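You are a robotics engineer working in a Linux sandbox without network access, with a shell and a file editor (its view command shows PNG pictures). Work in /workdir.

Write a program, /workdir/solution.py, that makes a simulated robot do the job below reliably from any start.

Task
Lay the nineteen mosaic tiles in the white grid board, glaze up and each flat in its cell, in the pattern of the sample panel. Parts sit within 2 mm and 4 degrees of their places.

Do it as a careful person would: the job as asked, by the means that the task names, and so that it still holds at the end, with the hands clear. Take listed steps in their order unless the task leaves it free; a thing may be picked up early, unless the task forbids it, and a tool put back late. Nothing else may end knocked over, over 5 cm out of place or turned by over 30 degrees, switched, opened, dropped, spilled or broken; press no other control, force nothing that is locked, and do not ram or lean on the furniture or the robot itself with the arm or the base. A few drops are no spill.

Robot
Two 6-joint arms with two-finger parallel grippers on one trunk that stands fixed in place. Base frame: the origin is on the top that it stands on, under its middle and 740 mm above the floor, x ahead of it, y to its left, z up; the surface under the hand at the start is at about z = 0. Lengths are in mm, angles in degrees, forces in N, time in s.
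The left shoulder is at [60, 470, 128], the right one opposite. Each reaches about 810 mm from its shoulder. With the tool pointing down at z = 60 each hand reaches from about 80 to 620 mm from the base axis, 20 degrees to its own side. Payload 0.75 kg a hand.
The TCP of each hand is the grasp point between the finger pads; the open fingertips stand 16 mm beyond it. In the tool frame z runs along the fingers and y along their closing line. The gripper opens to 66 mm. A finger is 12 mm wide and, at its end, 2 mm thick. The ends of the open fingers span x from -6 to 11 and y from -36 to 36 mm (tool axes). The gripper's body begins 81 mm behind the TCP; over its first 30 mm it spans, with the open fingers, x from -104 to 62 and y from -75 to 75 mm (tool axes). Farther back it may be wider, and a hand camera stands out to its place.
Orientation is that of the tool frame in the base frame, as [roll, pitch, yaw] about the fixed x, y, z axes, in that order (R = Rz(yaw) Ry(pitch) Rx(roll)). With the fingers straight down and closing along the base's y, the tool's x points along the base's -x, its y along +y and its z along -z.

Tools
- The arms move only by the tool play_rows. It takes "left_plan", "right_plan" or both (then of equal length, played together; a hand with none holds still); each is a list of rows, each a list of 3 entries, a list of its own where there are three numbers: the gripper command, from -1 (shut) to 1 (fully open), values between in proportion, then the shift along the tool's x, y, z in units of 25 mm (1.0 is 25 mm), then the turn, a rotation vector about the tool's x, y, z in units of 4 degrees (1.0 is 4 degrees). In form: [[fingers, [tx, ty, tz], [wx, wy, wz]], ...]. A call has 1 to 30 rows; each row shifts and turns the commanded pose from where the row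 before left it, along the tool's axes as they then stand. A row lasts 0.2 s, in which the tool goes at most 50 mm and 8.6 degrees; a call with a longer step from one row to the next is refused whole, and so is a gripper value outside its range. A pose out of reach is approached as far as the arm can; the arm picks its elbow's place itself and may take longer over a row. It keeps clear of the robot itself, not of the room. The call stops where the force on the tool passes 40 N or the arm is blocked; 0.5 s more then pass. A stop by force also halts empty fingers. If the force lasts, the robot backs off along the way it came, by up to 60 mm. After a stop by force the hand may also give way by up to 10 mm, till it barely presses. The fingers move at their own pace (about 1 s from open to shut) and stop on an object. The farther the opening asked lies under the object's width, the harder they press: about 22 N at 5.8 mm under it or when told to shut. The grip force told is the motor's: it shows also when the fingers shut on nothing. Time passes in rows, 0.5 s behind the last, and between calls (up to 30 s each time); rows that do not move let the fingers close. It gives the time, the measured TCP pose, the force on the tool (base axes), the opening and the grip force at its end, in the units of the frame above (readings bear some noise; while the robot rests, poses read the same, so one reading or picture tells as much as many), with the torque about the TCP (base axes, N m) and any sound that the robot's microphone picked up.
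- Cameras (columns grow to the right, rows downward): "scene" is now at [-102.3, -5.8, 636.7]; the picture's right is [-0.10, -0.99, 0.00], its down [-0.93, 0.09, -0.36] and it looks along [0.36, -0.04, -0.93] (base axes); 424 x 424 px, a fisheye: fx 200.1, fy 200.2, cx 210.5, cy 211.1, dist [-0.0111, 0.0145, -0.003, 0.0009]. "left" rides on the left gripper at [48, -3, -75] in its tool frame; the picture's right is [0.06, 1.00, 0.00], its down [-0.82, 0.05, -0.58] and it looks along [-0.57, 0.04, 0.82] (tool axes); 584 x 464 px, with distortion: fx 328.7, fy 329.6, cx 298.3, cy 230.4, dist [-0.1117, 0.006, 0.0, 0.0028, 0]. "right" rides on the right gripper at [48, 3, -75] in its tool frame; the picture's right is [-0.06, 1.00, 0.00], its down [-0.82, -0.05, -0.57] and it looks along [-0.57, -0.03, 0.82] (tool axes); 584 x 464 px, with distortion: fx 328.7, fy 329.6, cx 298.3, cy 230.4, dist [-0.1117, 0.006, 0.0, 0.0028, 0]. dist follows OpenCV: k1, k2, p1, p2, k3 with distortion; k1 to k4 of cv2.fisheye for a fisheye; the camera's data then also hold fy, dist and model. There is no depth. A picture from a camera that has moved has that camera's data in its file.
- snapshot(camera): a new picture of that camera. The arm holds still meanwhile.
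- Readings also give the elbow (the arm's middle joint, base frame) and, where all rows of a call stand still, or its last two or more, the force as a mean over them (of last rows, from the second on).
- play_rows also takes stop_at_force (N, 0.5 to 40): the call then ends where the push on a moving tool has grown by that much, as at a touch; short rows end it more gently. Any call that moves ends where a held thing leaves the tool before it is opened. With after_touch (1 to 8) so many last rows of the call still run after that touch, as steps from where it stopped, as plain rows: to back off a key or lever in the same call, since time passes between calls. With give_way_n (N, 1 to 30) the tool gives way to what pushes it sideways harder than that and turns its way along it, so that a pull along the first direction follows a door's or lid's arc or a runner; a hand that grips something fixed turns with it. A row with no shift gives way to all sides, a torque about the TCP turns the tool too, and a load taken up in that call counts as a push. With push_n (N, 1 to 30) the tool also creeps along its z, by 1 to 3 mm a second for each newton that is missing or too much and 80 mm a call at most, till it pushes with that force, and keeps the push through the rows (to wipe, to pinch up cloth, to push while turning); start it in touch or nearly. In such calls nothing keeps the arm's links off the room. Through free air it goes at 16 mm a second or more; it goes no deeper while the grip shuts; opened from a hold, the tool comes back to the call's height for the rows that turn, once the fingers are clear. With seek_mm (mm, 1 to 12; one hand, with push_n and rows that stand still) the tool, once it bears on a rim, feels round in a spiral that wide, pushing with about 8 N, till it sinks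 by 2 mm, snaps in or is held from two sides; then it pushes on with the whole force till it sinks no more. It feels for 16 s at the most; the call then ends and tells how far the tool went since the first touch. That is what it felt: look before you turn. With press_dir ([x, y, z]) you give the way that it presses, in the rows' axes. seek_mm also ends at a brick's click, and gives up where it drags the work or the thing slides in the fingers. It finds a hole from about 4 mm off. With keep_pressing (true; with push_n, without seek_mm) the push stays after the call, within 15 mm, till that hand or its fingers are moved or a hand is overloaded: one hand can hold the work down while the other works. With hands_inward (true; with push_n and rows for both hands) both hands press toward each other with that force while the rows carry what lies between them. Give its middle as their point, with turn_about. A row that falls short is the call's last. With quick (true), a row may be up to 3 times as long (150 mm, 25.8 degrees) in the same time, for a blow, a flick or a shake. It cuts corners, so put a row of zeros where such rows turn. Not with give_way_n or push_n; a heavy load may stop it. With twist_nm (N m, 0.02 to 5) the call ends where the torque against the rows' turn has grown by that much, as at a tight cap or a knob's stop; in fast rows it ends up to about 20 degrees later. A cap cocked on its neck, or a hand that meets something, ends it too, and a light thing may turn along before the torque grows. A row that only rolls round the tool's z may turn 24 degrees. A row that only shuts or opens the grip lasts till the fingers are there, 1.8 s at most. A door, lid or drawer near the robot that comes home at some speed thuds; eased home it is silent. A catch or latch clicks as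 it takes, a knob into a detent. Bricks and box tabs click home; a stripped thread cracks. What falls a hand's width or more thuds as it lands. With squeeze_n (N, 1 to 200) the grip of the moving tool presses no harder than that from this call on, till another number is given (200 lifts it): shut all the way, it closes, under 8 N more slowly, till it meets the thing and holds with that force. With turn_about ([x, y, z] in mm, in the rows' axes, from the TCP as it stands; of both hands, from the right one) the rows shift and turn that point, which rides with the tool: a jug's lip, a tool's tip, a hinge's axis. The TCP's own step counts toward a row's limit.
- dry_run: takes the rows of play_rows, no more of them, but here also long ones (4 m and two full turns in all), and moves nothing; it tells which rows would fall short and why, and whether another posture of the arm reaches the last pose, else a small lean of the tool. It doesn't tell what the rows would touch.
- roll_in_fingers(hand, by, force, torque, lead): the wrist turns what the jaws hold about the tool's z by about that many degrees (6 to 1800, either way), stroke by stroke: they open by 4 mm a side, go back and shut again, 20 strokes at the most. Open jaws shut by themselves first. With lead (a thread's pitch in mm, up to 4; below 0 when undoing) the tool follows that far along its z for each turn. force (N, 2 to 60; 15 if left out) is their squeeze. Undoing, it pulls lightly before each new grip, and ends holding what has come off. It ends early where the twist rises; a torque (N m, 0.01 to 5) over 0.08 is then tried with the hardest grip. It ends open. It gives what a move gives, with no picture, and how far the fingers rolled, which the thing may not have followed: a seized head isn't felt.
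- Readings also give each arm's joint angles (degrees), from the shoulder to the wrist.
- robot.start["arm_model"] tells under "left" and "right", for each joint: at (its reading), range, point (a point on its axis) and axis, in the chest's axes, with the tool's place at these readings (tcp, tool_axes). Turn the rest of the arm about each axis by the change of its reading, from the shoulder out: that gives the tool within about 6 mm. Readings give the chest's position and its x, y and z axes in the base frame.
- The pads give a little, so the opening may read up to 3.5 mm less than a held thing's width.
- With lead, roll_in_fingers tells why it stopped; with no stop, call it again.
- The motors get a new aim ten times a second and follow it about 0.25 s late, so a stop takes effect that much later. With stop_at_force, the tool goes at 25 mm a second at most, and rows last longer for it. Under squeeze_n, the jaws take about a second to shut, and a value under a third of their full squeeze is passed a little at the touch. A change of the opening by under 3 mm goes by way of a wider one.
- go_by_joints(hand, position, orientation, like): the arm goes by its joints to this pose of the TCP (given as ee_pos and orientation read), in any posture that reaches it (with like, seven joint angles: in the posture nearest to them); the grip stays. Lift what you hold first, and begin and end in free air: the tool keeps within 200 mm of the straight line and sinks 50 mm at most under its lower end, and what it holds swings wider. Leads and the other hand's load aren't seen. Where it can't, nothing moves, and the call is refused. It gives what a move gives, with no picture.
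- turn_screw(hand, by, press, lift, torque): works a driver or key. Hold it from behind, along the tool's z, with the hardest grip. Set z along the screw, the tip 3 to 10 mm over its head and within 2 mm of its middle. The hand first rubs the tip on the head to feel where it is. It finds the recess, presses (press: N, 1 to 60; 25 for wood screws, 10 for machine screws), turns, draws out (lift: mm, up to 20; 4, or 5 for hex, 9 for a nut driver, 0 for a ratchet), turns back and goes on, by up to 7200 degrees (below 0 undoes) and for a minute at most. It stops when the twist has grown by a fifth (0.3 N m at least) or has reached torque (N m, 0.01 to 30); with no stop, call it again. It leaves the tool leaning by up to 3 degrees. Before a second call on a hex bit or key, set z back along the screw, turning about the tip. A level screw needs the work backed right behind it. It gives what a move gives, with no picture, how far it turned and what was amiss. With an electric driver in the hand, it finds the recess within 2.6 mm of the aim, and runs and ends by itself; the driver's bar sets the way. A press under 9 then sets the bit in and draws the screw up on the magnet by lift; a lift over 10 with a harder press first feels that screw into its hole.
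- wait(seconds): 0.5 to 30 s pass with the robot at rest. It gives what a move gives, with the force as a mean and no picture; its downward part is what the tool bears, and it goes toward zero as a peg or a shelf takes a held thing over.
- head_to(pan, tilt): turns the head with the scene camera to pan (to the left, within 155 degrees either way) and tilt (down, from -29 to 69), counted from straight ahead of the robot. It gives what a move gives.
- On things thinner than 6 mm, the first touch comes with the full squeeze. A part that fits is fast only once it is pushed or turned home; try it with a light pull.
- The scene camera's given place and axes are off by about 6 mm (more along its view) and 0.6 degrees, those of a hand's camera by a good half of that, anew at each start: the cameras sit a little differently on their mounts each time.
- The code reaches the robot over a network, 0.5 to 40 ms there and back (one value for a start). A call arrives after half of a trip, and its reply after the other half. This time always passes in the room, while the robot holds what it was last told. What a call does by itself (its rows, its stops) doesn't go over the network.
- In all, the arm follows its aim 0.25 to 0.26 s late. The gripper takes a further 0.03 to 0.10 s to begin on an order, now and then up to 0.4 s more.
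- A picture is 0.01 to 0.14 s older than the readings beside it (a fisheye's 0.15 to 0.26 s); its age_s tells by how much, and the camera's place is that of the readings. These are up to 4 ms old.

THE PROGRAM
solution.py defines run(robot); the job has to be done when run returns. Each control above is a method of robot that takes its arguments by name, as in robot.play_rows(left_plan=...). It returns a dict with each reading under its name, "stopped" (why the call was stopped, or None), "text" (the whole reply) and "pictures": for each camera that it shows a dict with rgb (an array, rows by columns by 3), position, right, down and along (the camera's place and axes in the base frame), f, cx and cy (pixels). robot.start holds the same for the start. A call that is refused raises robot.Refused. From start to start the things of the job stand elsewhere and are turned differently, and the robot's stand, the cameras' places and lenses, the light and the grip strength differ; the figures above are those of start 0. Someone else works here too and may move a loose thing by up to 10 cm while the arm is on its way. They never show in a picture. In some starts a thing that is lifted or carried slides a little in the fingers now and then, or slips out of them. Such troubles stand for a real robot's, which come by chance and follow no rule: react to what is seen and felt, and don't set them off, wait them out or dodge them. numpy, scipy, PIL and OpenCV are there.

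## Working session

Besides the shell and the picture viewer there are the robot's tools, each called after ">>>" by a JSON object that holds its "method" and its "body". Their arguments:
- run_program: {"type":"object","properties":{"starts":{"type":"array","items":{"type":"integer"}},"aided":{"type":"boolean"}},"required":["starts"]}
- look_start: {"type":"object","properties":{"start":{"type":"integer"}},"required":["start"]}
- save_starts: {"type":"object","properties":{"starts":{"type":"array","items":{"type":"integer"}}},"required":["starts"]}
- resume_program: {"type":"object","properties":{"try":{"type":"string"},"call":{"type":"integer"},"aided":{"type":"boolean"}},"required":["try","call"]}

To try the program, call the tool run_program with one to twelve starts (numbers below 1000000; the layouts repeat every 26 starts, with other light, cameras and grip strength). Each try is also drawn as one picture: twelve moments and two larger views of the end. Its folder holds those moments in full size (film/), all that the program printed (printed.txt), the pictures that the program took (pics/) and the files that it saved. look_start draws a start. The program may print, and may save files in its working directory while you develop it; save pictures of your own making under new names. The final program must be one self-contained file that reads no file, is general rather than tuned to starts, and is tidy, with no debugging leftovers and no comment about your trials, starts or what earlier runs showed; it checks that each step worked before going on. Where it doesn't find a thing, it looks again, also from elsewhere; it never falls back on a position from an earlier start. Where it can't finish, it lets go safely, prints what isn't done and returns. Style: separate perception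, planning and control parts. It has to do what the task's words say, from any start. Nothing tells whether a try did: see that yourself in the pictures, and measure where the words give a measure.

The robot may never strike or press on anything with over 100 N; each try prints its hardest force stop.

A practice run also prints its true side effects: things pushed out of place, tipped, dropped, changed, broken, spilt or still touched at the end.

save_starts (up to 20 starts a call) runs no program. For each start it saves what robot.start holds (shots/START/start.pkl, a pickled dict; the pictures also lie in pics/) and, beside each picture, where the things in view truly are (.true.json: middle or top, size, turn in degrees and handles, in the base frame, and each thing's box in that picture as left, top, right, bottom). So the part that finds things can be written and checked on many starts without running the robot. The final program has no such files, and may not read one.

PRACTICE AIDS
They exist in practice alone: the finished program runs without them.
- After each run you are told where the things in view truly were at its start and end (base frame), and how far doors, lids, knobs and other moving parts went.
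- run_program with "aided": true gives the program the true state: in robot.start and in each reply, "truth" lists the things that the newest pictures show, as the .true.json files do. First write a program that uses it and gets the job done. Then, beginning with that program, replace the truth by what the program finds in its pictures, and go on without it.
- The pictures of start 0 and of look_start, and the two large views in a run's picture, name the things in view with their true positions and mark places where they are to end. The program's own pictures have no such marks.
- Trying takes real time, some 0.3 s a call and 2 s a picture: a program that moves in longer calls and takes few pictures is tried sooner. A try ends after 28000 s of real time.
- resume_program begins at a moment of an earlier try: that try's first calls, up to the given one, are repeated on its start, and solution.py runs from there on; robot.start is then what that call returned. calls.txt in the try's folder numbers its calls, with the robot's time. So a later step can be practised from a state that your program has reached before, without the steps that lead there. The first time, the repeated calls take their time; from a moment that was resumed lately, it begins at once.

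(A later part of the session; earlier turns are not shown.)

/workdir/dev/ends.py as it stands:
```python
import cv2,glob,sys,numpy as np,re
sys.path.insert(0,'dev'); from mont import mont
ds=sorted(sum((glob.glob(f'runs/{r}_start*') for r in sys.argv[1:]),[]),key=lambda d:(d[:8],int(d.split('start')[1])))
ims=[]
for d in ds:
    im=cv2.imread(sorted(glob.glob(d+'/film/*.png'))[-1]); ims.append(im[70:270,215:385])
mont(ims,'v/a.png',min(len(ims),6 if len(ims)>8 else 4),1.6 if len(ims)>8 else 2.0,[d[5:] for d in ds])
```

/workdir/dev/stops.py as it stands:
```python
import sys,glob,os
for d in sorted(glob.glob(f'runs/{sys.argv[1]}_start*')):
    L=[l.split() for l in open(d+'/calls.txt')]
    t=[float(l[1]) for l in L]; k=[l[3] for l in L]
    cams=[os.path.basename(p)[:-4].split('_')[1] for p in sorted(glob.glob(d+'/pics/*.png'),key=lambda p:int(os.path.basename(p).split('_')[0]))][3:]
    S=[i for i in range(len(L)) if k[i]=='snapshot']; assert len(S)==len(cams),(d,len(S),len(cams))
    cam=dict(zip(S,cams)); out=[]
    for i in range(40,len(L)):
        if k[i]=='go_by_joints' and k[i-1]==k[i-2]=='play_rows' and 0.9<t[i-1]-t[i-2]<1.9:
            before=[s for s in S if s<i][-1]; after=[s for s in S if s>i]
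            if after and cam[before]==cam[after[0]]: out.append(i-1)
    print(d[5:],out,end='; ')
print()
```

>>> {"method": "run_program", "body": {"starts": [173,174,175,176,177,178,179,180,181,182,183,184]}}

```text
start 173: the program ran to its end; ended at 1017 s after 635 calls; force stops 0; side effects: none; picture: runs/045_start173/film.png
truly, at the start (base frame, mm): grid board middle [257.0, 111.0, 10.0], turned 4.0 degrees; mosaic tile middle [193.0, -347.0, 20.0], turned -114.0 degrees; mosaic tile middle [225.0, 336.0, 20.0], turned -176.0 degrees; mosaic tile middle [319.0, -263.0, 20.0], turned -75.0 degrees; mosaic tile middle [290.0, 596.0, 5.0], turned -176.0 degrees; mosaic tile middle [139.0, 326.0, 5.0], turned -90.0 degrees; mosaic tile middle [350.0, -402.0, 5.0], turned 59.0 degrees; mosaic tile middle [531.0, -279.0, 20.0], turned 165.0 degrees; mosaic tile middle [303.0, 438.0, 20.0], turned -106.0 degrees; mosaic tile middle [519.0, -111.0, 20.0], turned -46.0 degrees; mosaic tile middle [209.0, 544.0, 20.0], turned 129.0 degrees; mosaic tile middle [213.0, -98.0, 20.0], turned 20.0 degrees; mosaic tile middle [410.0, -305.0, 20.0], turned -96.0 degrees; mosaic tile middle [418.0, -171.0, 20.0], turned -37.0 degrees; mosaic tile middle [524.0, 385.0, 5.0], turned 98.0 degrees; mosaic tile middle [193.0, -206.0, 20.0], turned -171.0 degrees
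truly, at the end (base frame, mm): grid board middle [257.0, 111.0, 10.0], turned 4.0 degrees; mosaic tile middle [209.0, 10.0, 21.0], turned 5.0 degrees; mosaic tile middle [336.0, 165.0, 21.0], turned -176.0 degrees; mosaic tile middle [304.0, 210.0, 21.0], turned -115.0 degrees; mosaic tile middle [344.0, 69.0, 21.0], turned -175.0 degrees; mosaic tile middle [281.0, 160.0, 21.0], turned -115.0 degrees; mosaic tile middle [289.0, 65.0, 21.0], turned -116.0 degrees; mosaic tile middle [264.0, 15.0, 21.0], turned 65.0 degrees; mosaic tile middle [320.0, 19.0, 21.0], turned -55.0 degrees; mosaic tile middle [226.0, 157.0, 21.0], turned 124.0 degrees; mosaic tile middle [258.0, 111.0, 21.0], turned -116.0 degrees; mosaic tile middle [312.0, 115.0, 21.0], turned 64.0 degrees; mosaic tile middle [367.0, 119.0, 21.0], turned -115.0 degrees; mosaic tile middle [178.0, 56.0, 21.0], turned 65.0 degrees; mosaic tile middle [234.0, 61.0, 21.0], turned 64.0 degrees; mosaic tile middle [202.0, 106.0, 21.0], turned -116.0 degrees
All 19 tiles lie flat in their cells.

start 174: the program ran to its end; ended at 965 s after 632 calls; force stops 0; side effects: none; picture: runs/045_start174/film.png
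truly, at the start (base frame, mm): grid board middle [363.0, 46.0, 10.0], turned -90.0 degrees; mosaic tile middle [354.0, -455.0, 5.0], turned 113.0 degrees; mosaic tile middle [457.0, 489.0, 20.0], turned 115.0 degrees; mosaic tile middle [236.0, 268.0, 20.0], turned 43.0 degrees; mosaic tile middle [371.0, -178.0, 20.0], turned -26.0 degrees; mosaic tile middle [274.0, 536.0, 5.0], turned 107.0 degrees; mosaic tile middle [361.0, 364.0, 20.0], turned -96.0 degrees; mosaic tile middle [193.0, -331.0, 5.0], turned -3.0 degrees; mosaic tile middle [242.0, -447.0, 5.0], turned -100.0 degrees; mosaic tile middle [184.0, 415.0, 5.0], turned 90.0 degrees; mosaic tile middle [452.0, -431.0, 14.0], turned -121.0 degrees; mosaic tile middle [479.0, 360.0, 20.0], turned 19.0 degrees; mosaic tile middle [193.0, -158.0, 5.0], turned -140.0 degrees; mosaic tile middle [544.0, -347.0, 20.0], turned -143.0 degrees; mosaic tile middle [267.0, -350.0, 20.0], turned 171.0 degrees; mosaic tile middle [565.0, 324.0, 5.0], turned 19.0 degrees
truly, at the end (base frame, mm): grid board middle [363.0, 46.0, 10.0], turned -90.0 degrees; mosaic tile middle [268.0, -9.0, 21.0], turned 90.0 degrees; mosaic tile middle [411.0, 129.0, 21.0], turned 30.0 degrees; mosaic tile middle [459.0, 101.0, 21.0], turned 90.0 degrees; mosaic tile middle [459.0, 46.0, 21.0], turned -150.0 degrees; mosaic tile middle [364.0, 102.0, 21.0], turned 150.0 degrees; mosaic tile middle [410.0, 74.0, 21.0], turned 150.0 degrees; mosaic tile middle [315.0, -37.0, 21.0], turned -30.0 degrees; mosaic tile middle [362.0, -64.0, 21.0], turned -150.0 degrees; mosaic tile middle [363.0, -8.0, 21.0], turned 150.0 degrees; mosaic tile middle [364.0, 46.0, 21.0], turned 30.0 degrees; mosaic tile middle [315.0, 74.0, 21.0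], turned 90.0 degrees; mosaic tile middle [267.0, 102.0, 21.0], turned 90.0 degrees; mosaic tile middle [411.0, -37.0, 21.0], turned -30.0 degrees; mosaic tile middle [315.0, 19.0, 21.0], turned -150.0 degrees; mosaic tile middle [410.0, 19.0, 21.0], turned 90.0 degrees
All 19 tiles lie flat in their cells.

start 175: the program ran to its end; ended at 1101 s after 650 calls; force stops 0; side effects: none; picture: runs/045_start175/film.png
truly, at the start (base frame, mm): grid board middle [363.0, 46.0, 10.0], turned -90.0 degrees; mosaic tile middle [366.0, -270.0, 20.0], turned -104.0 degrees; mosaic tile middle [537.0, 501.0, 5.0], turned 2.0 degrees; mosaic tile middle [421.0, 346.0, 20.0], turned -44.0 degrees; mosaic tile middle [587.0, -334.0, 20.0], turned -94.0 degrees; mosaic tile middle [410.0, 533.0, 5.0], turned -99.0 degrees; mosaic tile middle [316.0, 316.0, 20.0], turned -65.0 degrees; mosaic tile middle [189.0, -261.0, 5.0], turned -153.0 degrees; mosaic tile middle [501.0, -445.0, 5.0], turned -50.0 degrees; mosaic tile middle [267.0, 547.0, 5.0], turned 66.0 degrees; mosaic tile middle [605.0, -237.0, 15.0], turned 106.0 degrees; mosaic tile middle [581.0, 321.0, 5.0], turned -149.0 degrees; mosaic tile middle [211.0, -156.0, 13.0], turned 96.0 degrees; mosaic tile middle [283.0, -461.0, 5.0], turned 16.0 degrees; mosaic tile middle [620.0, -153.0, 5.0], turned 177.0 degrees; mosaic tile middle [399.0, 449.0, 20.0], turned -12.0 degrees
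truly, at the end (base frame, mm): grid board middle [363.0, 46.0, 10.0], turned -90.0 degrees; mosaic tile middle [268.0, -9.0, 21.0], turned -90.0 degrees; mosaic tile middle [315.0, 129.0, 21.0], turned 29.0 degrees; mosaic tile middle [363.0, 157.0, 21.0], turned 90.0 degrees; mosaic tile middle [459.0, 47.0, 21.0], turned 30.0 degrees; mosaic tile middle [315.0, 74.0, 21.0], turned -91.0 degrees; mosaic tile middle [410.0, 18.0, 21.0], turned 30.0 degrees; mosaic tile middle [315.0, -36.0, 21.0], turned 150.0 degrees; mosaic tile middle [363.0, -64.0, 21.0], turned 29.0 degrees; mosaic tile middle [364.0, 101.0, 21.0], turned 30.0 degrees; mosaic tile middle [363.0, 47.0, 21.0], turned 150.0 degrees; mosaic tile middle [315.0, 19.0, 21.0], turned 90.0 degrees; mosaic tile middle [459.0, 101.0, 21.0], turned -90.0 degrees; mosaic tile middle [410.0, -37.0, 21.0], turned -29.0 degrees; mosaic tile middle [363.0, -9.0, 21.0], turned -150.0 degrees; mosaic tile middle [410.0, 74.0, 21.0], turned -90.0 degrees
All 19 tiles lie flat in their cells.

start 176: the program ran to its end; ended at 1037 s after 661 calls; force stops 0; side effects: none; picture: runs/045_start176/film.png
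truly, at the start (base frame, mm): grid board middle [253.0, 114.0, 10.0], turned 175.0 degrees; mosaic tile middle [273.0, -286.0, 20.0], turned -94.0 degrees; mosaic tile middle [540.0, 384.0, 5.0], turned -89.0 degrees; mosaic tile middle [231.0, -130.0, 19.0], turned -102.0 degrees; mosaic tile middle [553.0, 525.0, 5.0], turned 6.0 degrees; mosaic tile middle [334.0, 337.0, 20.0], turned 121.0 degrees; mosaic tile middle [375.0, -285.0, 20.0], turned -8.0 degrees; mosaic tile middle [273.0, -400.0, 5.0], turned -178.0 degrees; mosaic tile middle [207.0, 561.0, 5.0], turned -96.0 degrees; mosaic tile middle [565.0, -218.0, 20.0], turned 175.0 degrees; mosaic tile middle [204.0, -211.0, 5.0], turned 179.0 degrees; mosaic tile middle [453.0, -345.0, 20.0], turned 177.0 degrees; mosaic tile middle [487.0, -247.0, 20.0], turned -67.0 degrees; mosaic tile middle [241.0, 474.0, 20.0], turned 121.0 degrees; mosaic tile middle [449.0, -130.0, 20.0], turned -59.0 degrees; mosaic tile middle [187.0, 312.0, 5.0], turned 92.0 degrees
truly, at the end (base frame, mm): grid board middle [253.0, 114.0, 10.0], turned 175.0 degrees; mosaic tile middle [189.0, 24.0, 21.0], turned 55.0 degrees; mosaic tile middle [175.0, 169.0, 21.0], turned 114.0 degrees; mosaic tile middle [207.0, 215.0, 21.0], turned 114.0 degrees; mosaic tile middle [244.0, 20.0, 21.0], turned 114.0 degrees; mosaic tile middle [285.0, 159.0, 21.0], turned 174.0 degrees; mosaic tile middle [307.0, 109.0, 21.0], turned 55.0 degrees; mosaic tile middle [166.0, 75.0, 21.0], turned 175.0 degrees; mosaic tile middle [299.0, 14.0, 21.0], turned 115.0 degrees; mosaic tile middle [221.0, 69.0, 21.0], turned 174.0 degrees; mosaic tile middle [253.0, 114.0, 21.0], turned -125.0 degrees; mosaic tile middle [230.0, 165.0,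 21.0], turned 175.0 degrees; mosaic tile middle [363.0, 104.0, 21.0], turned -65.0 degrees; mosaic tile middle [331.0, 59.0, 21.0], turned -6.0 degrees; mosaic tile middle [276.0, 64.0, 21.0], turned 115.0 degrees; mosaic tile middle [198.0, 120.0, 21.0], turned 55.0 degrees
All 19 tiles lie flat in their cells.

start 177: the program ran to its end; ended at 971 s after 642 calls; force stops 0; side effects: none; picture: runs/045_start177/film.png
truly, at the start (base frame, mm): grid board middle [322.0, 20.0, 10.0], turned -87.0 degrees; mosaic tile middle [296.0, -418.0, 20.0], turned -12.0 degrees; mosaic tile middle [309.0, 464.0, 20.0], turned 138.0 degrees; mosaic tile middle [482.0, 528.0, 5.0], turned 49.0 degrees; mosaic tile middle [366.0, -223.0, 20.0], turned 170.0 degrees; mosaic tile middle [186.0, 289.0, 5.0], turned 66.0 degrees; mosaic tile middle [569.0, 212.0, 5.0], turned -77.0 degrees; mosaic tile middle [269.0, -267.0, 5.0], turned 129.0 degrees; mosaic tile middle [538.0, -292.0, 20.0], turned 22.0 degrees; mosaic tile middle [429.0, 441.0, 20.0], turned -44.0 degrees; mosaic tile middle [436.0, -245.0, 20.0], turned 165.0 degrees; mosaic tile middle [461.0, 247.0, 20.0], turned -53.0 degrees; mosaic tile middle [434.0, -367.0, 20.0], turned -77.0 degrees; mosaic tile middle [575.0, -511.0, 20.0], turned -80.0 degrees; mosaic tile middle [436.0, -545.0, 5.0], turned 36.0 degrees; mosaic tile middle [216.0, 473.0, 5.0], turned 15.0 degrees
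truly, at the end (base frame, mm): grid board middle [322.0, 20.0, 10.0], turned -87.0 degrees; mosaic tile middle [231.0, -41.0, 21.0], turned 153.0 degrees; mosaic tile middle [366.0, 106.0, 21.0], turned -27.0 degrees; mosaic tile middle [316.0, 130.0, 21.0], turned 154.0 degrees; mosaic tile middle [418.0, 26.0, 21.0], turned -147.0 degrees; mosaic tile middle [368.0, 50.0, 21.0], turned 33.0 degrees; mosaic tile middle [372.0, -5.0, 21.0], turned 34.0 degrees; mosaic tile middle [227.0, 14.0, 21.0], turned 154.0 degrees; mosaic tile middle [223.0, 69.0, 21.0], turned -146.0 degrees; mosaic tile middle [320.0, 75.0, 21.0], turned -147.0 degrees; mosaic tile middle [323.0, 20.0, 21.0], turned -147.0 degrees; mosaic tile middle [272.0, 45.0, 21.0], turned -87.0 degrees; mosaic tile middle [421.0, -30.0, 21.0], turned -26.0 degrees; mosaic tile middle [280.0, -66.0, 21.0], turned -146.0 degrees; mosaic tile middle [325.0, -35.0, 21.0], turned -26.0 degrees; mosaic tile middle [276.0, -10.0, 21.0], turned -26.0 degrees
All 19 tiles lie flat in their cells.

start 178: the program ran to its end; ended at 1067 s after 657 calls; force stops 0; side effects: none; picture: runs/045_start178/film.png
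truly, at the start (base frame, mm): grid board middle [292.0, -10.0, 10.0], turned -176.0 degrees; mosaic tile middle [206.0, -404.0, 5.0], turned 53.0 degrees; mosaic tile middle [524.0, 223.0, 13.0], turned 13.0 degrees; mosaic tile middle [358.0, 502.0, 5.0], turned 179.0 degrees; mosaic tile middle [185.0, -302.0, 5.0], turned 106.0 degrees; mosaic tile middle [450.0, 429.0, 20.0], turned -69.0 degrees; mosaic tile middle [185.0, 371.0, 5.0], turned -142.0 degrees; mosaic tile middle [558.0, -367.0, 20.0], turned 71.0 degrees; mosaic tile middle [334.0, -413.0, 20.0], turned 67.0 degrees; mosaic tile middle [365.0, 300.0, 20.0], turned -70.0 degrees; mosaic tile middle [581.0, -218.0, 20.0], turned 172.0 degrees; mosaic tile middle [251.0, 196.0, 20.0], turned 79.0 degrees; mosaic tile middle [258.0, -222.0, 20.0], turned -75.0 degrees; mosaic tile middle [340.0, -513.0, 5.0], turned 81.0 degrees; mosaic tile middle [434.0, -339.0, 20.0], turned 133.0 degrees; mosaic tile middle [549.0, 398.0, 5.0], turned -79.0 degrees
truly, at the end (base frame, mm): grid board middle [292.0, -10.0, 10.0], turned -176.0 degrees; mosaic tile middle [244.0, -110.0, 21.0], turned -177.0 degrees; mosaic tile middle [299.0, -106.0, 21.0], turned 64.0 degrees; mosaic tile middle [341.0, 89.0, 21.0], turned -176.0 degrees; mosaic tile middle [371.0, 44.0, 21.0], turned -56.0 degrees; mosaic tile middle [316.0, 39.0, 21.0], turned -56.0 degrees; mosaic tile middle [268.0, -60.0, 21.0], turned -56.0 degrees; mosaic tile middle [377.0, -52.0, 21.0], turned -56.0 degrees; mosaic tile middle [182.0, -19.0, 21.0], turned 3.0 degrees; mosaic tile middle [347.0, -6.0, 21.0], turned 124.0 degrees; mosaic tile middle [293.0, -10.0, 21.0], turned -56.0 degrees; mosaic tile middle [236.0, -14.0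, 21.0], turned 4.0 degrees; mosaic tile middle [403.0, -2.0, 21.0], turned 124.0 degrees; mosaic tile middle [213.0, -64.0, 21.0], turned 64.0 degrees; mosaic tile middle [323.0, -56.0, 21.0], turned 125.0 degrees; mosaic tile middle [261.0, 36.0, 21.0], turned -116.0 degrees
All 19 tiles lie flat in their cells.

start 179: the program ran to its end; ended at 1110 s after 713 calls; force stops 0; side effects: none; picture: runs/045_start179/film.png
truly, at the start (base frame, mm): grid board middle [317.0, 60.0, 10.0], turned -85.0 degrees; mosaic tile middle [289.0, -352.0, 20.0], turned -71.0 degrees; mosaic tile middle [570.0, 426.0, 20.0], turned -119.0 degrees; mosaic tile middle [604.0, 299.0, 18.0], turned 126.0 degrees; mosaic tile middle [491.0, -307.0, 20.0], turned 160.0 degrees; mosaic tile middle [187.0, 372.0, 5.0], turned -177.0 degrees; mosaic tile middle [368.0, 308.0, 20.0], turned 103.0 degrees; mosaic tile middle [385.0, -302.0, 20.0], turned -152.0 degrees; mosaic tile middle [192.0, -374.0, 5.0], turned -136.0 degrees; mosaic tile middle [480.0, 388.0, 20.0], turned 13.0 degrees; mosaic tile middle [623.0, -212.0, 5.0], turned -74.0 degrees; mosaic tile middle [332.0, 526.0, 17.0], turned -24.0 degrees; mosaic tile middle [378.0, -182.0, 20.0], turned -171.0 degrees; mosaic tile middle [455.0, -448.0, 5.0], turned -61.0 degrees; mosaic tile middle [358.0, -460.0, 5.0], turned -35.0 degrees; mosaic tile middle [512.0, 566.0, 5.0], turned 133.0 degrees
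truly, at the end (base frame, mm): grid board middle [317.0, 60.0, 10.0], turned -85.0 degrees; mosaic tile middle [416.0, 12.0, 21.0], turned 34.0 degrees; mosaic tile middle [263.0, 139.0, 21.0], turned -146.0 degrees; mosaic tile middle [325.0, -50.0, 21.0], turned 95.0 degrees; mosaic tile middle [413.0, 67.0, 21.0], turned -86.0 degrees; mosaic tile middle [321.0, 5.0, 21.0], turned 154.0 degrees; mosaic tile middle [266.0, 84.0, 21.0], turned 155.0 degrees; mosaic tile middle [371.0, -19.0, 21.0], turned -26.0 degrees; mosaic tile middle [226.0, -2.0, 21.0], turned -26.0 degrees; mosaic tile middle [362.0, 91.0, 21.0], turned -26.0 degrees; mosaic tile middle [316.0, 60.0, 21.0], turned -25.0 degrees; mosaic tile middle [366.0, 36.0, 21.0], turned 95.0 degrees; mosaic tile middle [408.0, 123.0, 21.0], turned 95.0 degrees; mosaic tile middle [276.0, -27.0, 21.0], turned -146.0 degrees; mosaic tile middle [272.0, 29.0, 21.0], turned 35.0 degrees; mosaic tile middle [313.0, 115.0, 21.0], turned -145.0 degrees
All 19 tiles lie flat in their cells.

start 180: the program ran to its end; ended at 1131 s after 693 calls; force stops 1, the hardest at 40 N; side effects: none; picture: runs/045_start180/film.png
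truly, at the start (base frame, mm): grid board middle [345.0, 100.0, 10.0], turned -90.0 degrees; mosaic tile middle [249.0, -310.0, 14.0], turned 42.0 degrees; mosaic tile middle [219.0, 507.0, 14.0], turned -120.0 degrees; mosaic tile middle [448.0, -169.0, 20.0], turned 68.0 degrees; mosaic tile middle [285.0, 427.0, 20.0], turned -177.0 degrees; mosaic tile middle [559.0, 485.0, 5.0], turned 84.0 degrees; mosaic tile middle [563.0, -128.0, 20.0], turned 41.0 degrees; mosaic tile middle [574.0, -323.0, 20.0], turned 105.0 degrees; mosaic tile middle [188.0, 375.0, 5.0], turned 144.0 degrees; mosaic tile middle [313.0, -220.0, 20.0], turned -105.0 degrees; mosaic tile middle [409.0, 322.0, 20.0], turned 150.0 degrees; mosaic tile middle [193.0, -130.0, 5.0], turned -89.0 degrees; mosaic tile middle [470.0, -322.0, 20.0], turned -122.0 degrees; mosaic tile middle [552.0, -226.0, 20.0], turned 60.0 degrees; mosaic tile middle [325.0, 587.0, 5.0], turned -147.0 degrees; mosaic tile middle [317.0, -121.0, 20.0], turned 156.0 degrees
truly, at the end (base frame, mm): grid board middle [345.0, 100.0, 10.0], turned -90.0 degrees; mosaic tile middle [440.0, 44.0, 21.0], turned -89.0 degrees; mosaic tile middle [393.0, 17.0, 21.0], turned -91.0 degrees; mosaic tile middle [346.0, 210.0, 21.0], turned 90.0 degrees; mosaic tile middle [249.0, 100.0, 21.0], turned -151.0 degrees; mosaic tile middle [393.0, 127.0, 21.0], turned 150.0 degrees; mosaic tile middle [297.0, 128.0, 21.0], turned 150.0 degrees; mosaic tile middle [441.0, 99.0, 21.0], turned 30.0 degrees; mosaic tile middle [249.0, 45.0, 21.0], turned -30.0 degrees; mosaic tile middle [392.0, 72.0, 21.0], turned 30.0 degrees; mosaic tile middle [345.0, 100.0, 21.0], turned 30.0 degrees; mosaic tile middle [297.0, 73.0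, 21.0], turned -30.0 degrees; mosaic tile middle [441.0, 155.0, 21.0], turned 90.0 degrees; mosaic tile middle [297.0, 17.0, 21.0], turned 30.0 degrees; mosaic tile middle [344.0, 45.0, 21.0], turned 30.0 degrees; mosaic tile middle [345.0, 155.0, 21.0], turned -150.0 degrees
All 19 tiles lie flat in their cells.

start 181: the program ran to its end; ended at 2002 s after 1113 calls; force stops 0; side effects: none; picture: runs/045_start181/film.png
truly, at the start (base frame, mm): grid board middle [344.0, 89.0, 10.0], turned -90.0 degrees; mosaic tile middle [282.0, -458.0, 18.0], turned 172.0 degrees; mosaic tile middle [259.0, 401.0, 20.0], turned 84.0 degrees; mosaic tile middle [453.0, 356.0, 20.0], turned -27.0 degrees; mosaic tile middle [390.0, -166.0, 20.0], turned 128.0 degrees; mosaic tile middle [479.0, 600.0, 5.0], turned -18.0 degrees; mosaic tile middle [183.0, 315.0, 5.0], turned -99.0 degrees; mosaic tile middle [521.0, -215.0, 20.0], turned -76.0 degrees; mosaic tile middle [410.0, -418.0, 18.0], turned -143.0 degrees; mosaic tile middle [193.0, 518.0, 13.0], turned 15.0 degrees; mosaic tile middle [524.0, -130.0, 20.0], turned -125.0 degrees; mosaic tile middle [356.0, 597.0, 5.0], turned 170.0 degrees; mosaic tile middle [218.0, -205.0, 20.0], turned -120.0 degrees; mosaic tile middle [490.0, -333.0, 20.0], turned -88.0 degrees; mosaic tile middle [570.0, -278.0, 20.0], turned -167.0 degrees; mosaic tile middle [365.0, 408.0, 20.0], turned -106.0 degrees
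truly, at the end (base frame, mm): grid board middle [344.0, 89.0, 10.0], turned -90.0 degrees; mosaic tile middle [345.0, -21.0, 21.0], turned 30.0 degrees; mosaic tile middle [296.0, 172.0, 21.0], turned 90.0 degrees; mosaic tile middle [343.0, 199.0, 21.0], turned 31.0 degrees; mosaic tile middle [297.0, 6.0, 21.0], turned -90.0 degrees; mosaic tile middle [343.0, 144.0, 21.0], turned -29.0 degrees; mosaic tile middle [392.0, 62.0, 21.0], turned -150.0 degrees; mosaic tile middle [439.0, 90.0, 21.0], turned -30.0 degrees; mosaic tile middle [249.0, 33.0, 21.0], turned -150.0 degrees; mosaic tile middle [345.0, 34.0, 21.0], turned -150.0 degrees; mosaic tile middle [344.0, 89.0, 21.0], turned -149.0 degrees; mosaic tile middle [391.0, 117.0, 21.0], turned 150.0 degrees; mosaic tile middle [249.0, 144.0, 21.0], turned -30.0 degrees; mosaic tile middle [249.0, 89.0, 21.0], turned 30.0 degrees; mosaic tile middle [297.0, 62.0, 21.0], turned -150.0 degrees; mosaic tile middle [296.0, 117.0, 21.0], turned 90.0 degrees
All 19 tiles lie flat in their cells.

start 182: the program ran to its end; ended at 1076 s after 690 calls; force stops 0; side effects: none; picture: runs/045_start182/film.png
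truly, at the start (base frame, mm): grid board middle [363.0, 96.0, 10.0], turned -90.0 degrees; mosaic tile middle [450.0, -285.0, 20.0], turned 26.0 degrees; mosaic tile middle [556.0, 303.0, 5.0], turned -69.0 degrees; mosaic tile middle [554.0, -252.0, 20.0], turned -143.0 degrees; mosaic tile middle [372.0, 287.0, 20.0], turned -94.0 degrees; mosaic tile middle [290.0, -226.0, 20.0], turned -149.0 degrees; mosaic tile middle [419.0, -381.0, 14.0], turned -134.0 degrees; mosaic tile middle [543.0, 554.0, 5.0], turned 43.0 degrees; mosaic tile middle [544.0, -139.0, 20.0], turned -98.0 degrees; mosaic tile middle [191.0, 350.0, 5.0], turned -136.0 degrees; mosaic tile middle [247.0, -123.0, 20.0], turned -176.0 degrees; mosaic tile middle [624.0, -150.0, 5.0], turned -161.0 degrees; mosaic tile middle [193.0, -259.0, 5.0], turned -139.0 degrees; mosaic tile middle [363.0, 546.0, 20.0], turned 60.0 degrees; mosaic tile middle [303.0, -403.0, 5.0], turned -36.0 degrees; mosaic tile middle [560.0, 405.0, 5.0], turned -10.0 degrees
truly, at the end (base frame, mm): grid board middle [363.0, 97.0, 10.0], turned -90.0 degrees; mosaic tile middle [364.0, -13.0, 21.0], turned 90.0 degrees; mosaic tile middle [412.0, 179.0, 21.0], turned 150.0 degrees; mosaic tile middle [268.0, 152.0, 21.0], turned 89.0 degrees; mosaic tile middle [268.0, 97.0, 21.0], turned -90.0 degrees; mosaic tile middle [315.0, 125.0, 21.0], turned -30.0 degrees; mosaic tile middle [316.0, 70.0, 21.0], turned 150.0 degrees; mosaic tile middle [459.0, 97.0, 21.0], turned -90.0 degrees; mosaic tile middle [268.0, 42.0, 21.0], turned 90.0 degrees; mosaic tile middle [363.0, 152.0, 21.0], turned 90.0 degrees; mosaic tile middle [364.0, 97.0, 21.0], turned -150.0 degrees; mosaic tile middle [411.0, 69.0,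 21.0], turned -150.0 degrees; mosaic tile middle [459.0, 152.0, 21.0], turned 150.0 degrees; mosaic tile middle [316.0, 14.0, 21.0], turned 150.0 degrees; mosaic tile middle [364.0, 42.0, 21.0], turned -30.0 degrees; mosaic tile middle [411.0, 124.0, 21.0], turned 90.0 degrees
All 19 tiles lie flat in their cells.

start 183: the program ran to its end; ended at 1107 s after 680 calls; force stops 0; side effects: none; picture: runs/045_start183/film.png
truly, at the start (base frame, mm): grid board middle [313.0, 93.0, 10.0], turned -90.0 degrees; mosaic tile middle [455.0, -371.0, 14.0], turned 79.0 degrees; mosaic tile middle [275.0, 569.0, 15.0], turned -116.0 degrees; mosaic tile middle [485.0, 435.0, 5.0], turned -10.0 degrees; mosaic tile middle [189.0, -108.0, 20.0], turned 76.0 degrees; mosaic tile middle [259.0, 410.0, 20.0], turned -121.0 degrees; mosaic tile middle [385.0, 297.0, 20.0], turned 28.0 degrees; mosaic tile middle [286.0, -407.0, 5.0], turned -95.0 degrees; mosaic tile middle [271.0, -131.0, 20.0], turned 16.0 degrees; mosaic tile middle [489.0, 350.0, 5.0], turned -114.0 degrees; mosaic tile middle [541.0, -250.0, 20.0], turned 143.0 degrees; mosaic tile middle [150.0, 336.0, 5.0], turned -47.0 degrees; mosaic tile middle [142.0, -293.0, 5.0], turned 86.0 degrees; mosaic tile middle [561.0, -114.0, 14.0], turned -171.0 degrees; mosaic tile middle [414.0, -260.0, 20.0], turned -153.0 degrees; mosaic tile middle [181.0, 577.0, 13.0], turned 77.0 degrees
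truly, at the end (base frame, mm): grid board middle [313.0, 93.0, 10.0], turned -90.0 degrees; mosaic tile middle [313.0, -17.0, 21.0], turned -30.0 degrees; mosaic tile middle [265.0, 176.0, 21.0], turned -31.0 degrees; mosaic tile middle [409.0, 149.0, 21.0], turned -90.0 degrees; mosaic tile middle [409.0, 93.0, 21.0], turned -30.0 degrees; mosaic tile middle [313.0, 148.0, 21.0], turned 151.0 degrees; mosaic tile middle [265.0, 120.0, 21.0], turned -89.0 degrees; mosaic tile middle [360.0, 10.0, 21.0], turned -90.0 degrees; mosaic tile middle [408.0, 37.0, 21.0], turned 30.0 degrees; mosaic tile middle [361.0, 121.0, 21.0], turned 150.0 degrees; mosaic tile middle [312.0, 93.0, 21.0], turned -30.0 degrees; mosaic tile middle [313.0, 38.0, 21.0], turned -30.0 degrees; mosaic tile middle [217.0, 38.0, 21.0], turned 150.0 degrees; mosaic tile middle [265.0, 10.0, 21.0], turned -88.0 degrees; mosaic tile middle [265.0, 65.0, 21.0], turned 30.0 degrees; mosaic tile middle [361.0, 66.0, 21.0], turned 30.0 degrees
All 19 tiles lie flat in their cells.

start 184: the program ran to its end; ended at 1095 s after 682 calls; force stops 1, the hardest at 46 N; side effects: none; picture: runs/045_start184/film.png
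truly, at the start (base frame, mm): grid board middle [319.0, 104.0, 10.0], turned -2.0 degrees; mosaic tile middle [216.0, -299.0, 15.0], turned -122.0 degrees; mosaic tile middle [521.0, 312.0, 14.0], turned -60.0 degrees; mosaic tile middle [394.0, -135.0, 20.0], turned -54.0 degrees; mosaic tile middle [283.0, 331.0, 20.0], turned -93.0 degrees; mosaic tile middle [365.0, -234.0, 20.0], turned -147.0 degrees; mosaic tile middle [358.0, -382.0, 5.0], turned 50.0 degrees; mosaic tile middle [283.0, 418.0, 20.0], turned -96.0 degrees; mosaic tile middle [199.0, -134.0, 5.0], turned 112.0 degrees; mosaic tile middle [194.0, 521.0, 5.0], turned 164.0 degrees; mosaic tile middle [549.0, -120.0, 20.0], turned 165.0 degrees; mosaic tile middle [283.0, -115.0, 20.0], turned 84.0 degrees; mosaic tile middle [564.0, -239.0, 20.0], turned -165.0 degrees; mosaic tile middle [272.0, -399.0, 5.0], turned 1.0 degrees; mosaic tile middle [382.0, 320.0, 20.0], turned 71.0 degrees; mosaic tile middle [639.0, -139.0, 5.0], turned -39.0 degrees
truly, at the end (base frame, mm): grid board middle [319.0, 104.0, 10.0], turned -2.0 degrees; mosaic tile middle [430.0, 101.0, 21.0], turned 58.0 degrees; mosaic tile middle [322.0, 199.0, 21.0], turned -2.0 degrees; mosaic tile middle [377.0, 198.0, 21.0], turned 180.0 degrees; mosaic tile middle [234.0, 59.0, 21.0], turned -62.0 degrees; mosaic tile middle [348.0, 152.0, 21.0], turned -2.0 degrees; mosaic tile middle [375.0, 103.0, 21.0], turned -122.0 degrees; mosaic tile middle [400.0, 54.0, 21.0], turned 178.0 degrees; mosaic tile middle [209.0, 107.0, 21.0], turned -122.0 degrees; mosaic tile middle [264.0, 106.0, 21.0], turned 58.0 degrees; mosaic tile middle [319.0, 104.0, 21.0], turned 119.0 degrees; mosaic tile middle [345.0, 55.0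, 21.0], turned 118.0 degrees; mosaic tile middle [261.0, 10.0, 21.0], turned 178.0 degrees; mosaic tile middle [403.0, 150.0, 21.0], turned 118.0 degrees; mosaic tile middle [290.0, 57.0, 21.0], turned -122.0 degrees; mosaic tile middle [293.0, 153.0, 21.0], turned 118.0 degrees
All 19 tiles lie flat in their cells.
```

```bash
cd /workdir && rm -f v/a.png && python3 dev/ends.py 045; python3 dev/stops.py 045; cat runs/045_start181/printed.txt; head -5 runs/045_start181/calls.txt
```

```text
045_start173 []; 045_start174 [474]; 045_start175 []; 045_start176 []; 045_start177 []; 045_start178 []; 045_start179 [106, 168, 402, 557]; 045_start180 [143]; 045_start181 [173, 212, 437, 450]; 045_start182 [228, 471]; 045_start183 []; 045_start184 [171]; 
All 19 tiles lie flat in their cells.
1 1.3 s go_by_joints
2 2.9 s go_by_joints
3 3.9 s head_to
4 4.0 s snapshot
5 10.8 s play_rows
```

View /workdir/v/a.png

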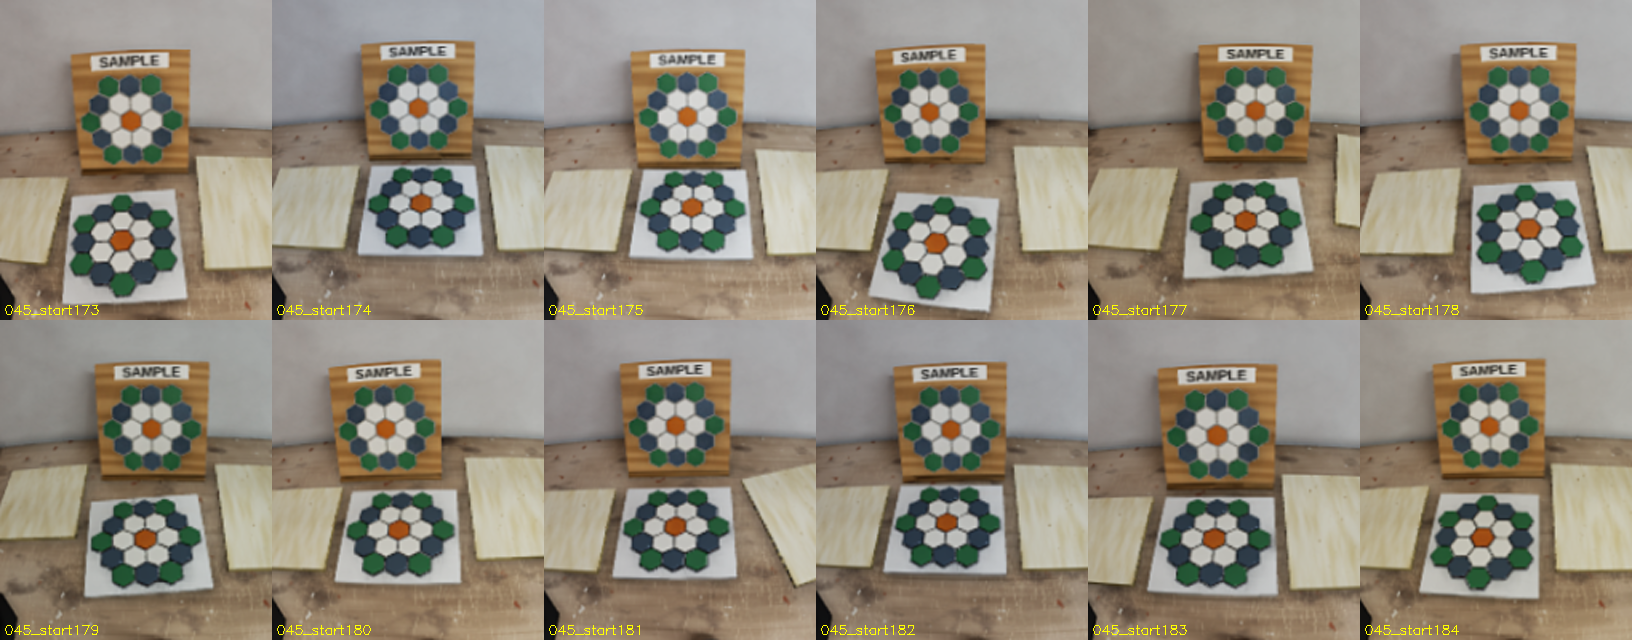

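View /workdir/runs/045_start181/film.png

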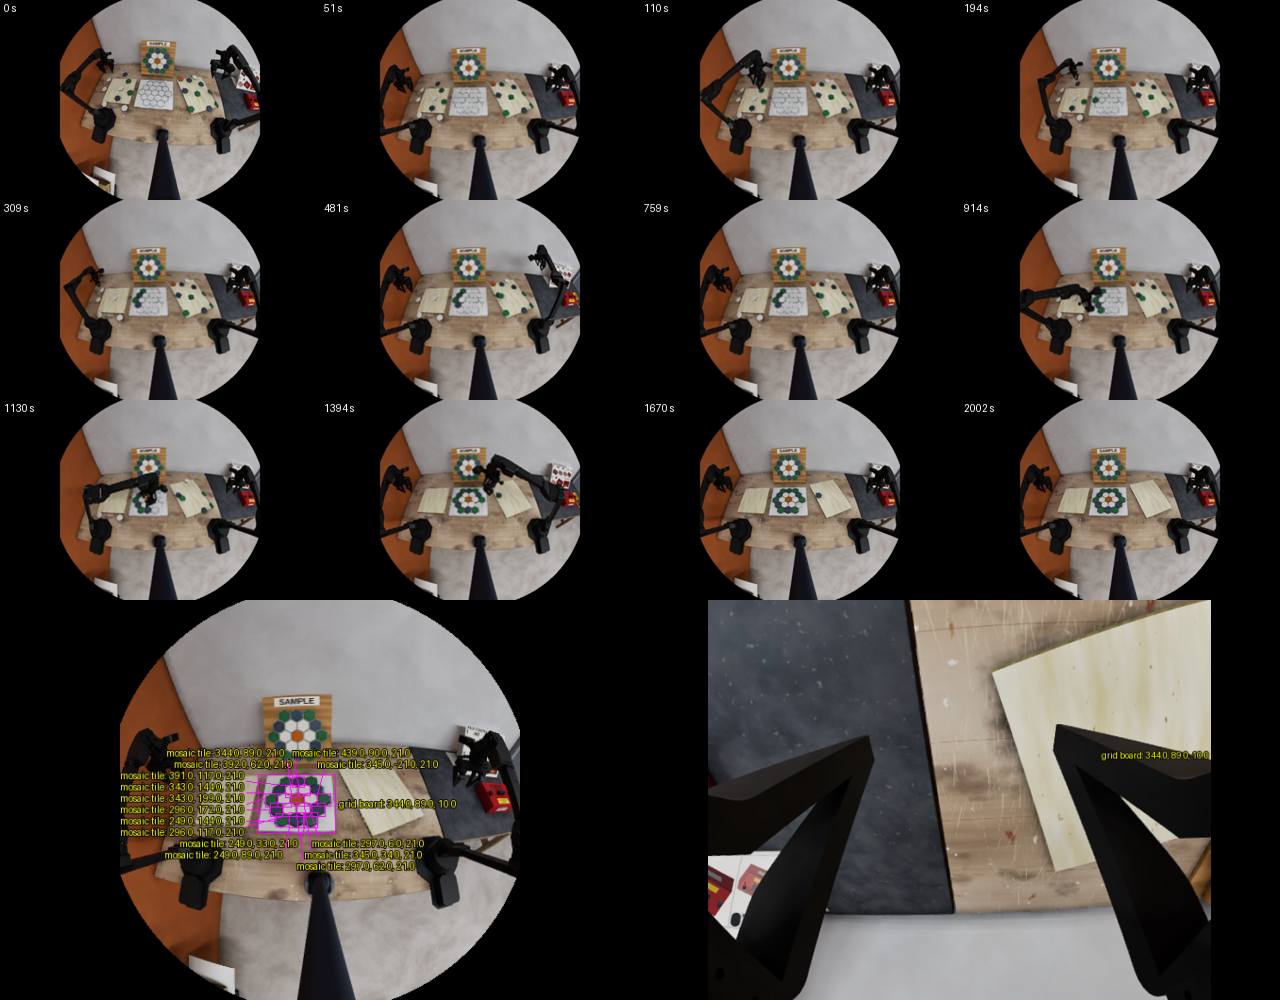

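```bash
cd /workdir && cat dev/stops.py; awk '{print $1,$2,$4}' runs/045_start181/calls.txt | awk 'NR>1 && $2-p>9 {print "gap", $0, $2-p} {p=$2}' | head -60; sed -n '1,200p' dev/callshow.py
```

```text
import sys,glob,os
for d in sorted(glob.glob(f'runs/{sys.argv[1]}_start*')):
    L=[l.split() for l in open(d+'/calls.txt')]
    t=[float(l[1]) for l in L]; k=[l[3] for l in L]
    cams=[os.path.basename(p)[:-4].split('_')[1] for p in sorted(glob.glob(d+'/pics/*.png'),key=lambda p:int(os.path.basename(p).split('_')[0]))][3:]
    S=[i for i in range(len(L)) if k[i]=='snapshot']; assert len(S)==len(cams),(d,len(S),len(cams))
    cam=dict(zip(S,cams)); out=[]
    for i in range(40,len(L)):
        if k[i]=='go_by_joints' and k[i-1]==k[i-2]=='play_rows' and 0.9<t[i-1]-t[i-2]<1.9:
            before=[s for s in S if s<i][-1]; after=[s for s in S if s>i]
            if after and cam[before]==cam[after[0]]: out.append(i-1)
    print(d[5:],out,end='; ')
print()
import sys,glob,os,cv2,numpy as np
d='runs/'+sys.argv[1]; sc=float(sys.argv[2]); cols=int(sys.argv[3])
k=[l.split()[3] for l in open(d+'/calls.txt')]
P=sorted(glob.glob(d+'/pics/*.png'),key=lambda p:int(os.path.basename(p).split('_')[0]))[3:]
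S=[i for i in range(len(k)) if k[i]=='snapshot']; ims=[]
for a in sys.argv[4:]:
    lo,hi=(map(int,a.split('-')) if '-' in a else (int(a),int(a)))
    for s,p in zip(S,P):
        if lo<=s<=hi:
            im=cv2.resize(cv2.imread(p),(int(584*sc),int(464*sc)),interpolation=cv2.INTER_AREA)
            cv2.putText(im,f'{s} {os.path.basename(p)[:-4]}',(3,13),0,0.45,(0,0,255),1); ims.append(im)
while len(ims)%cols: ims.append(ims[0]*0)
cv2.imwrite('v/a.png',np.vstack([np.hstack(ims[i:i+cols]) for i in range(0,len(ims),cols)]))
```

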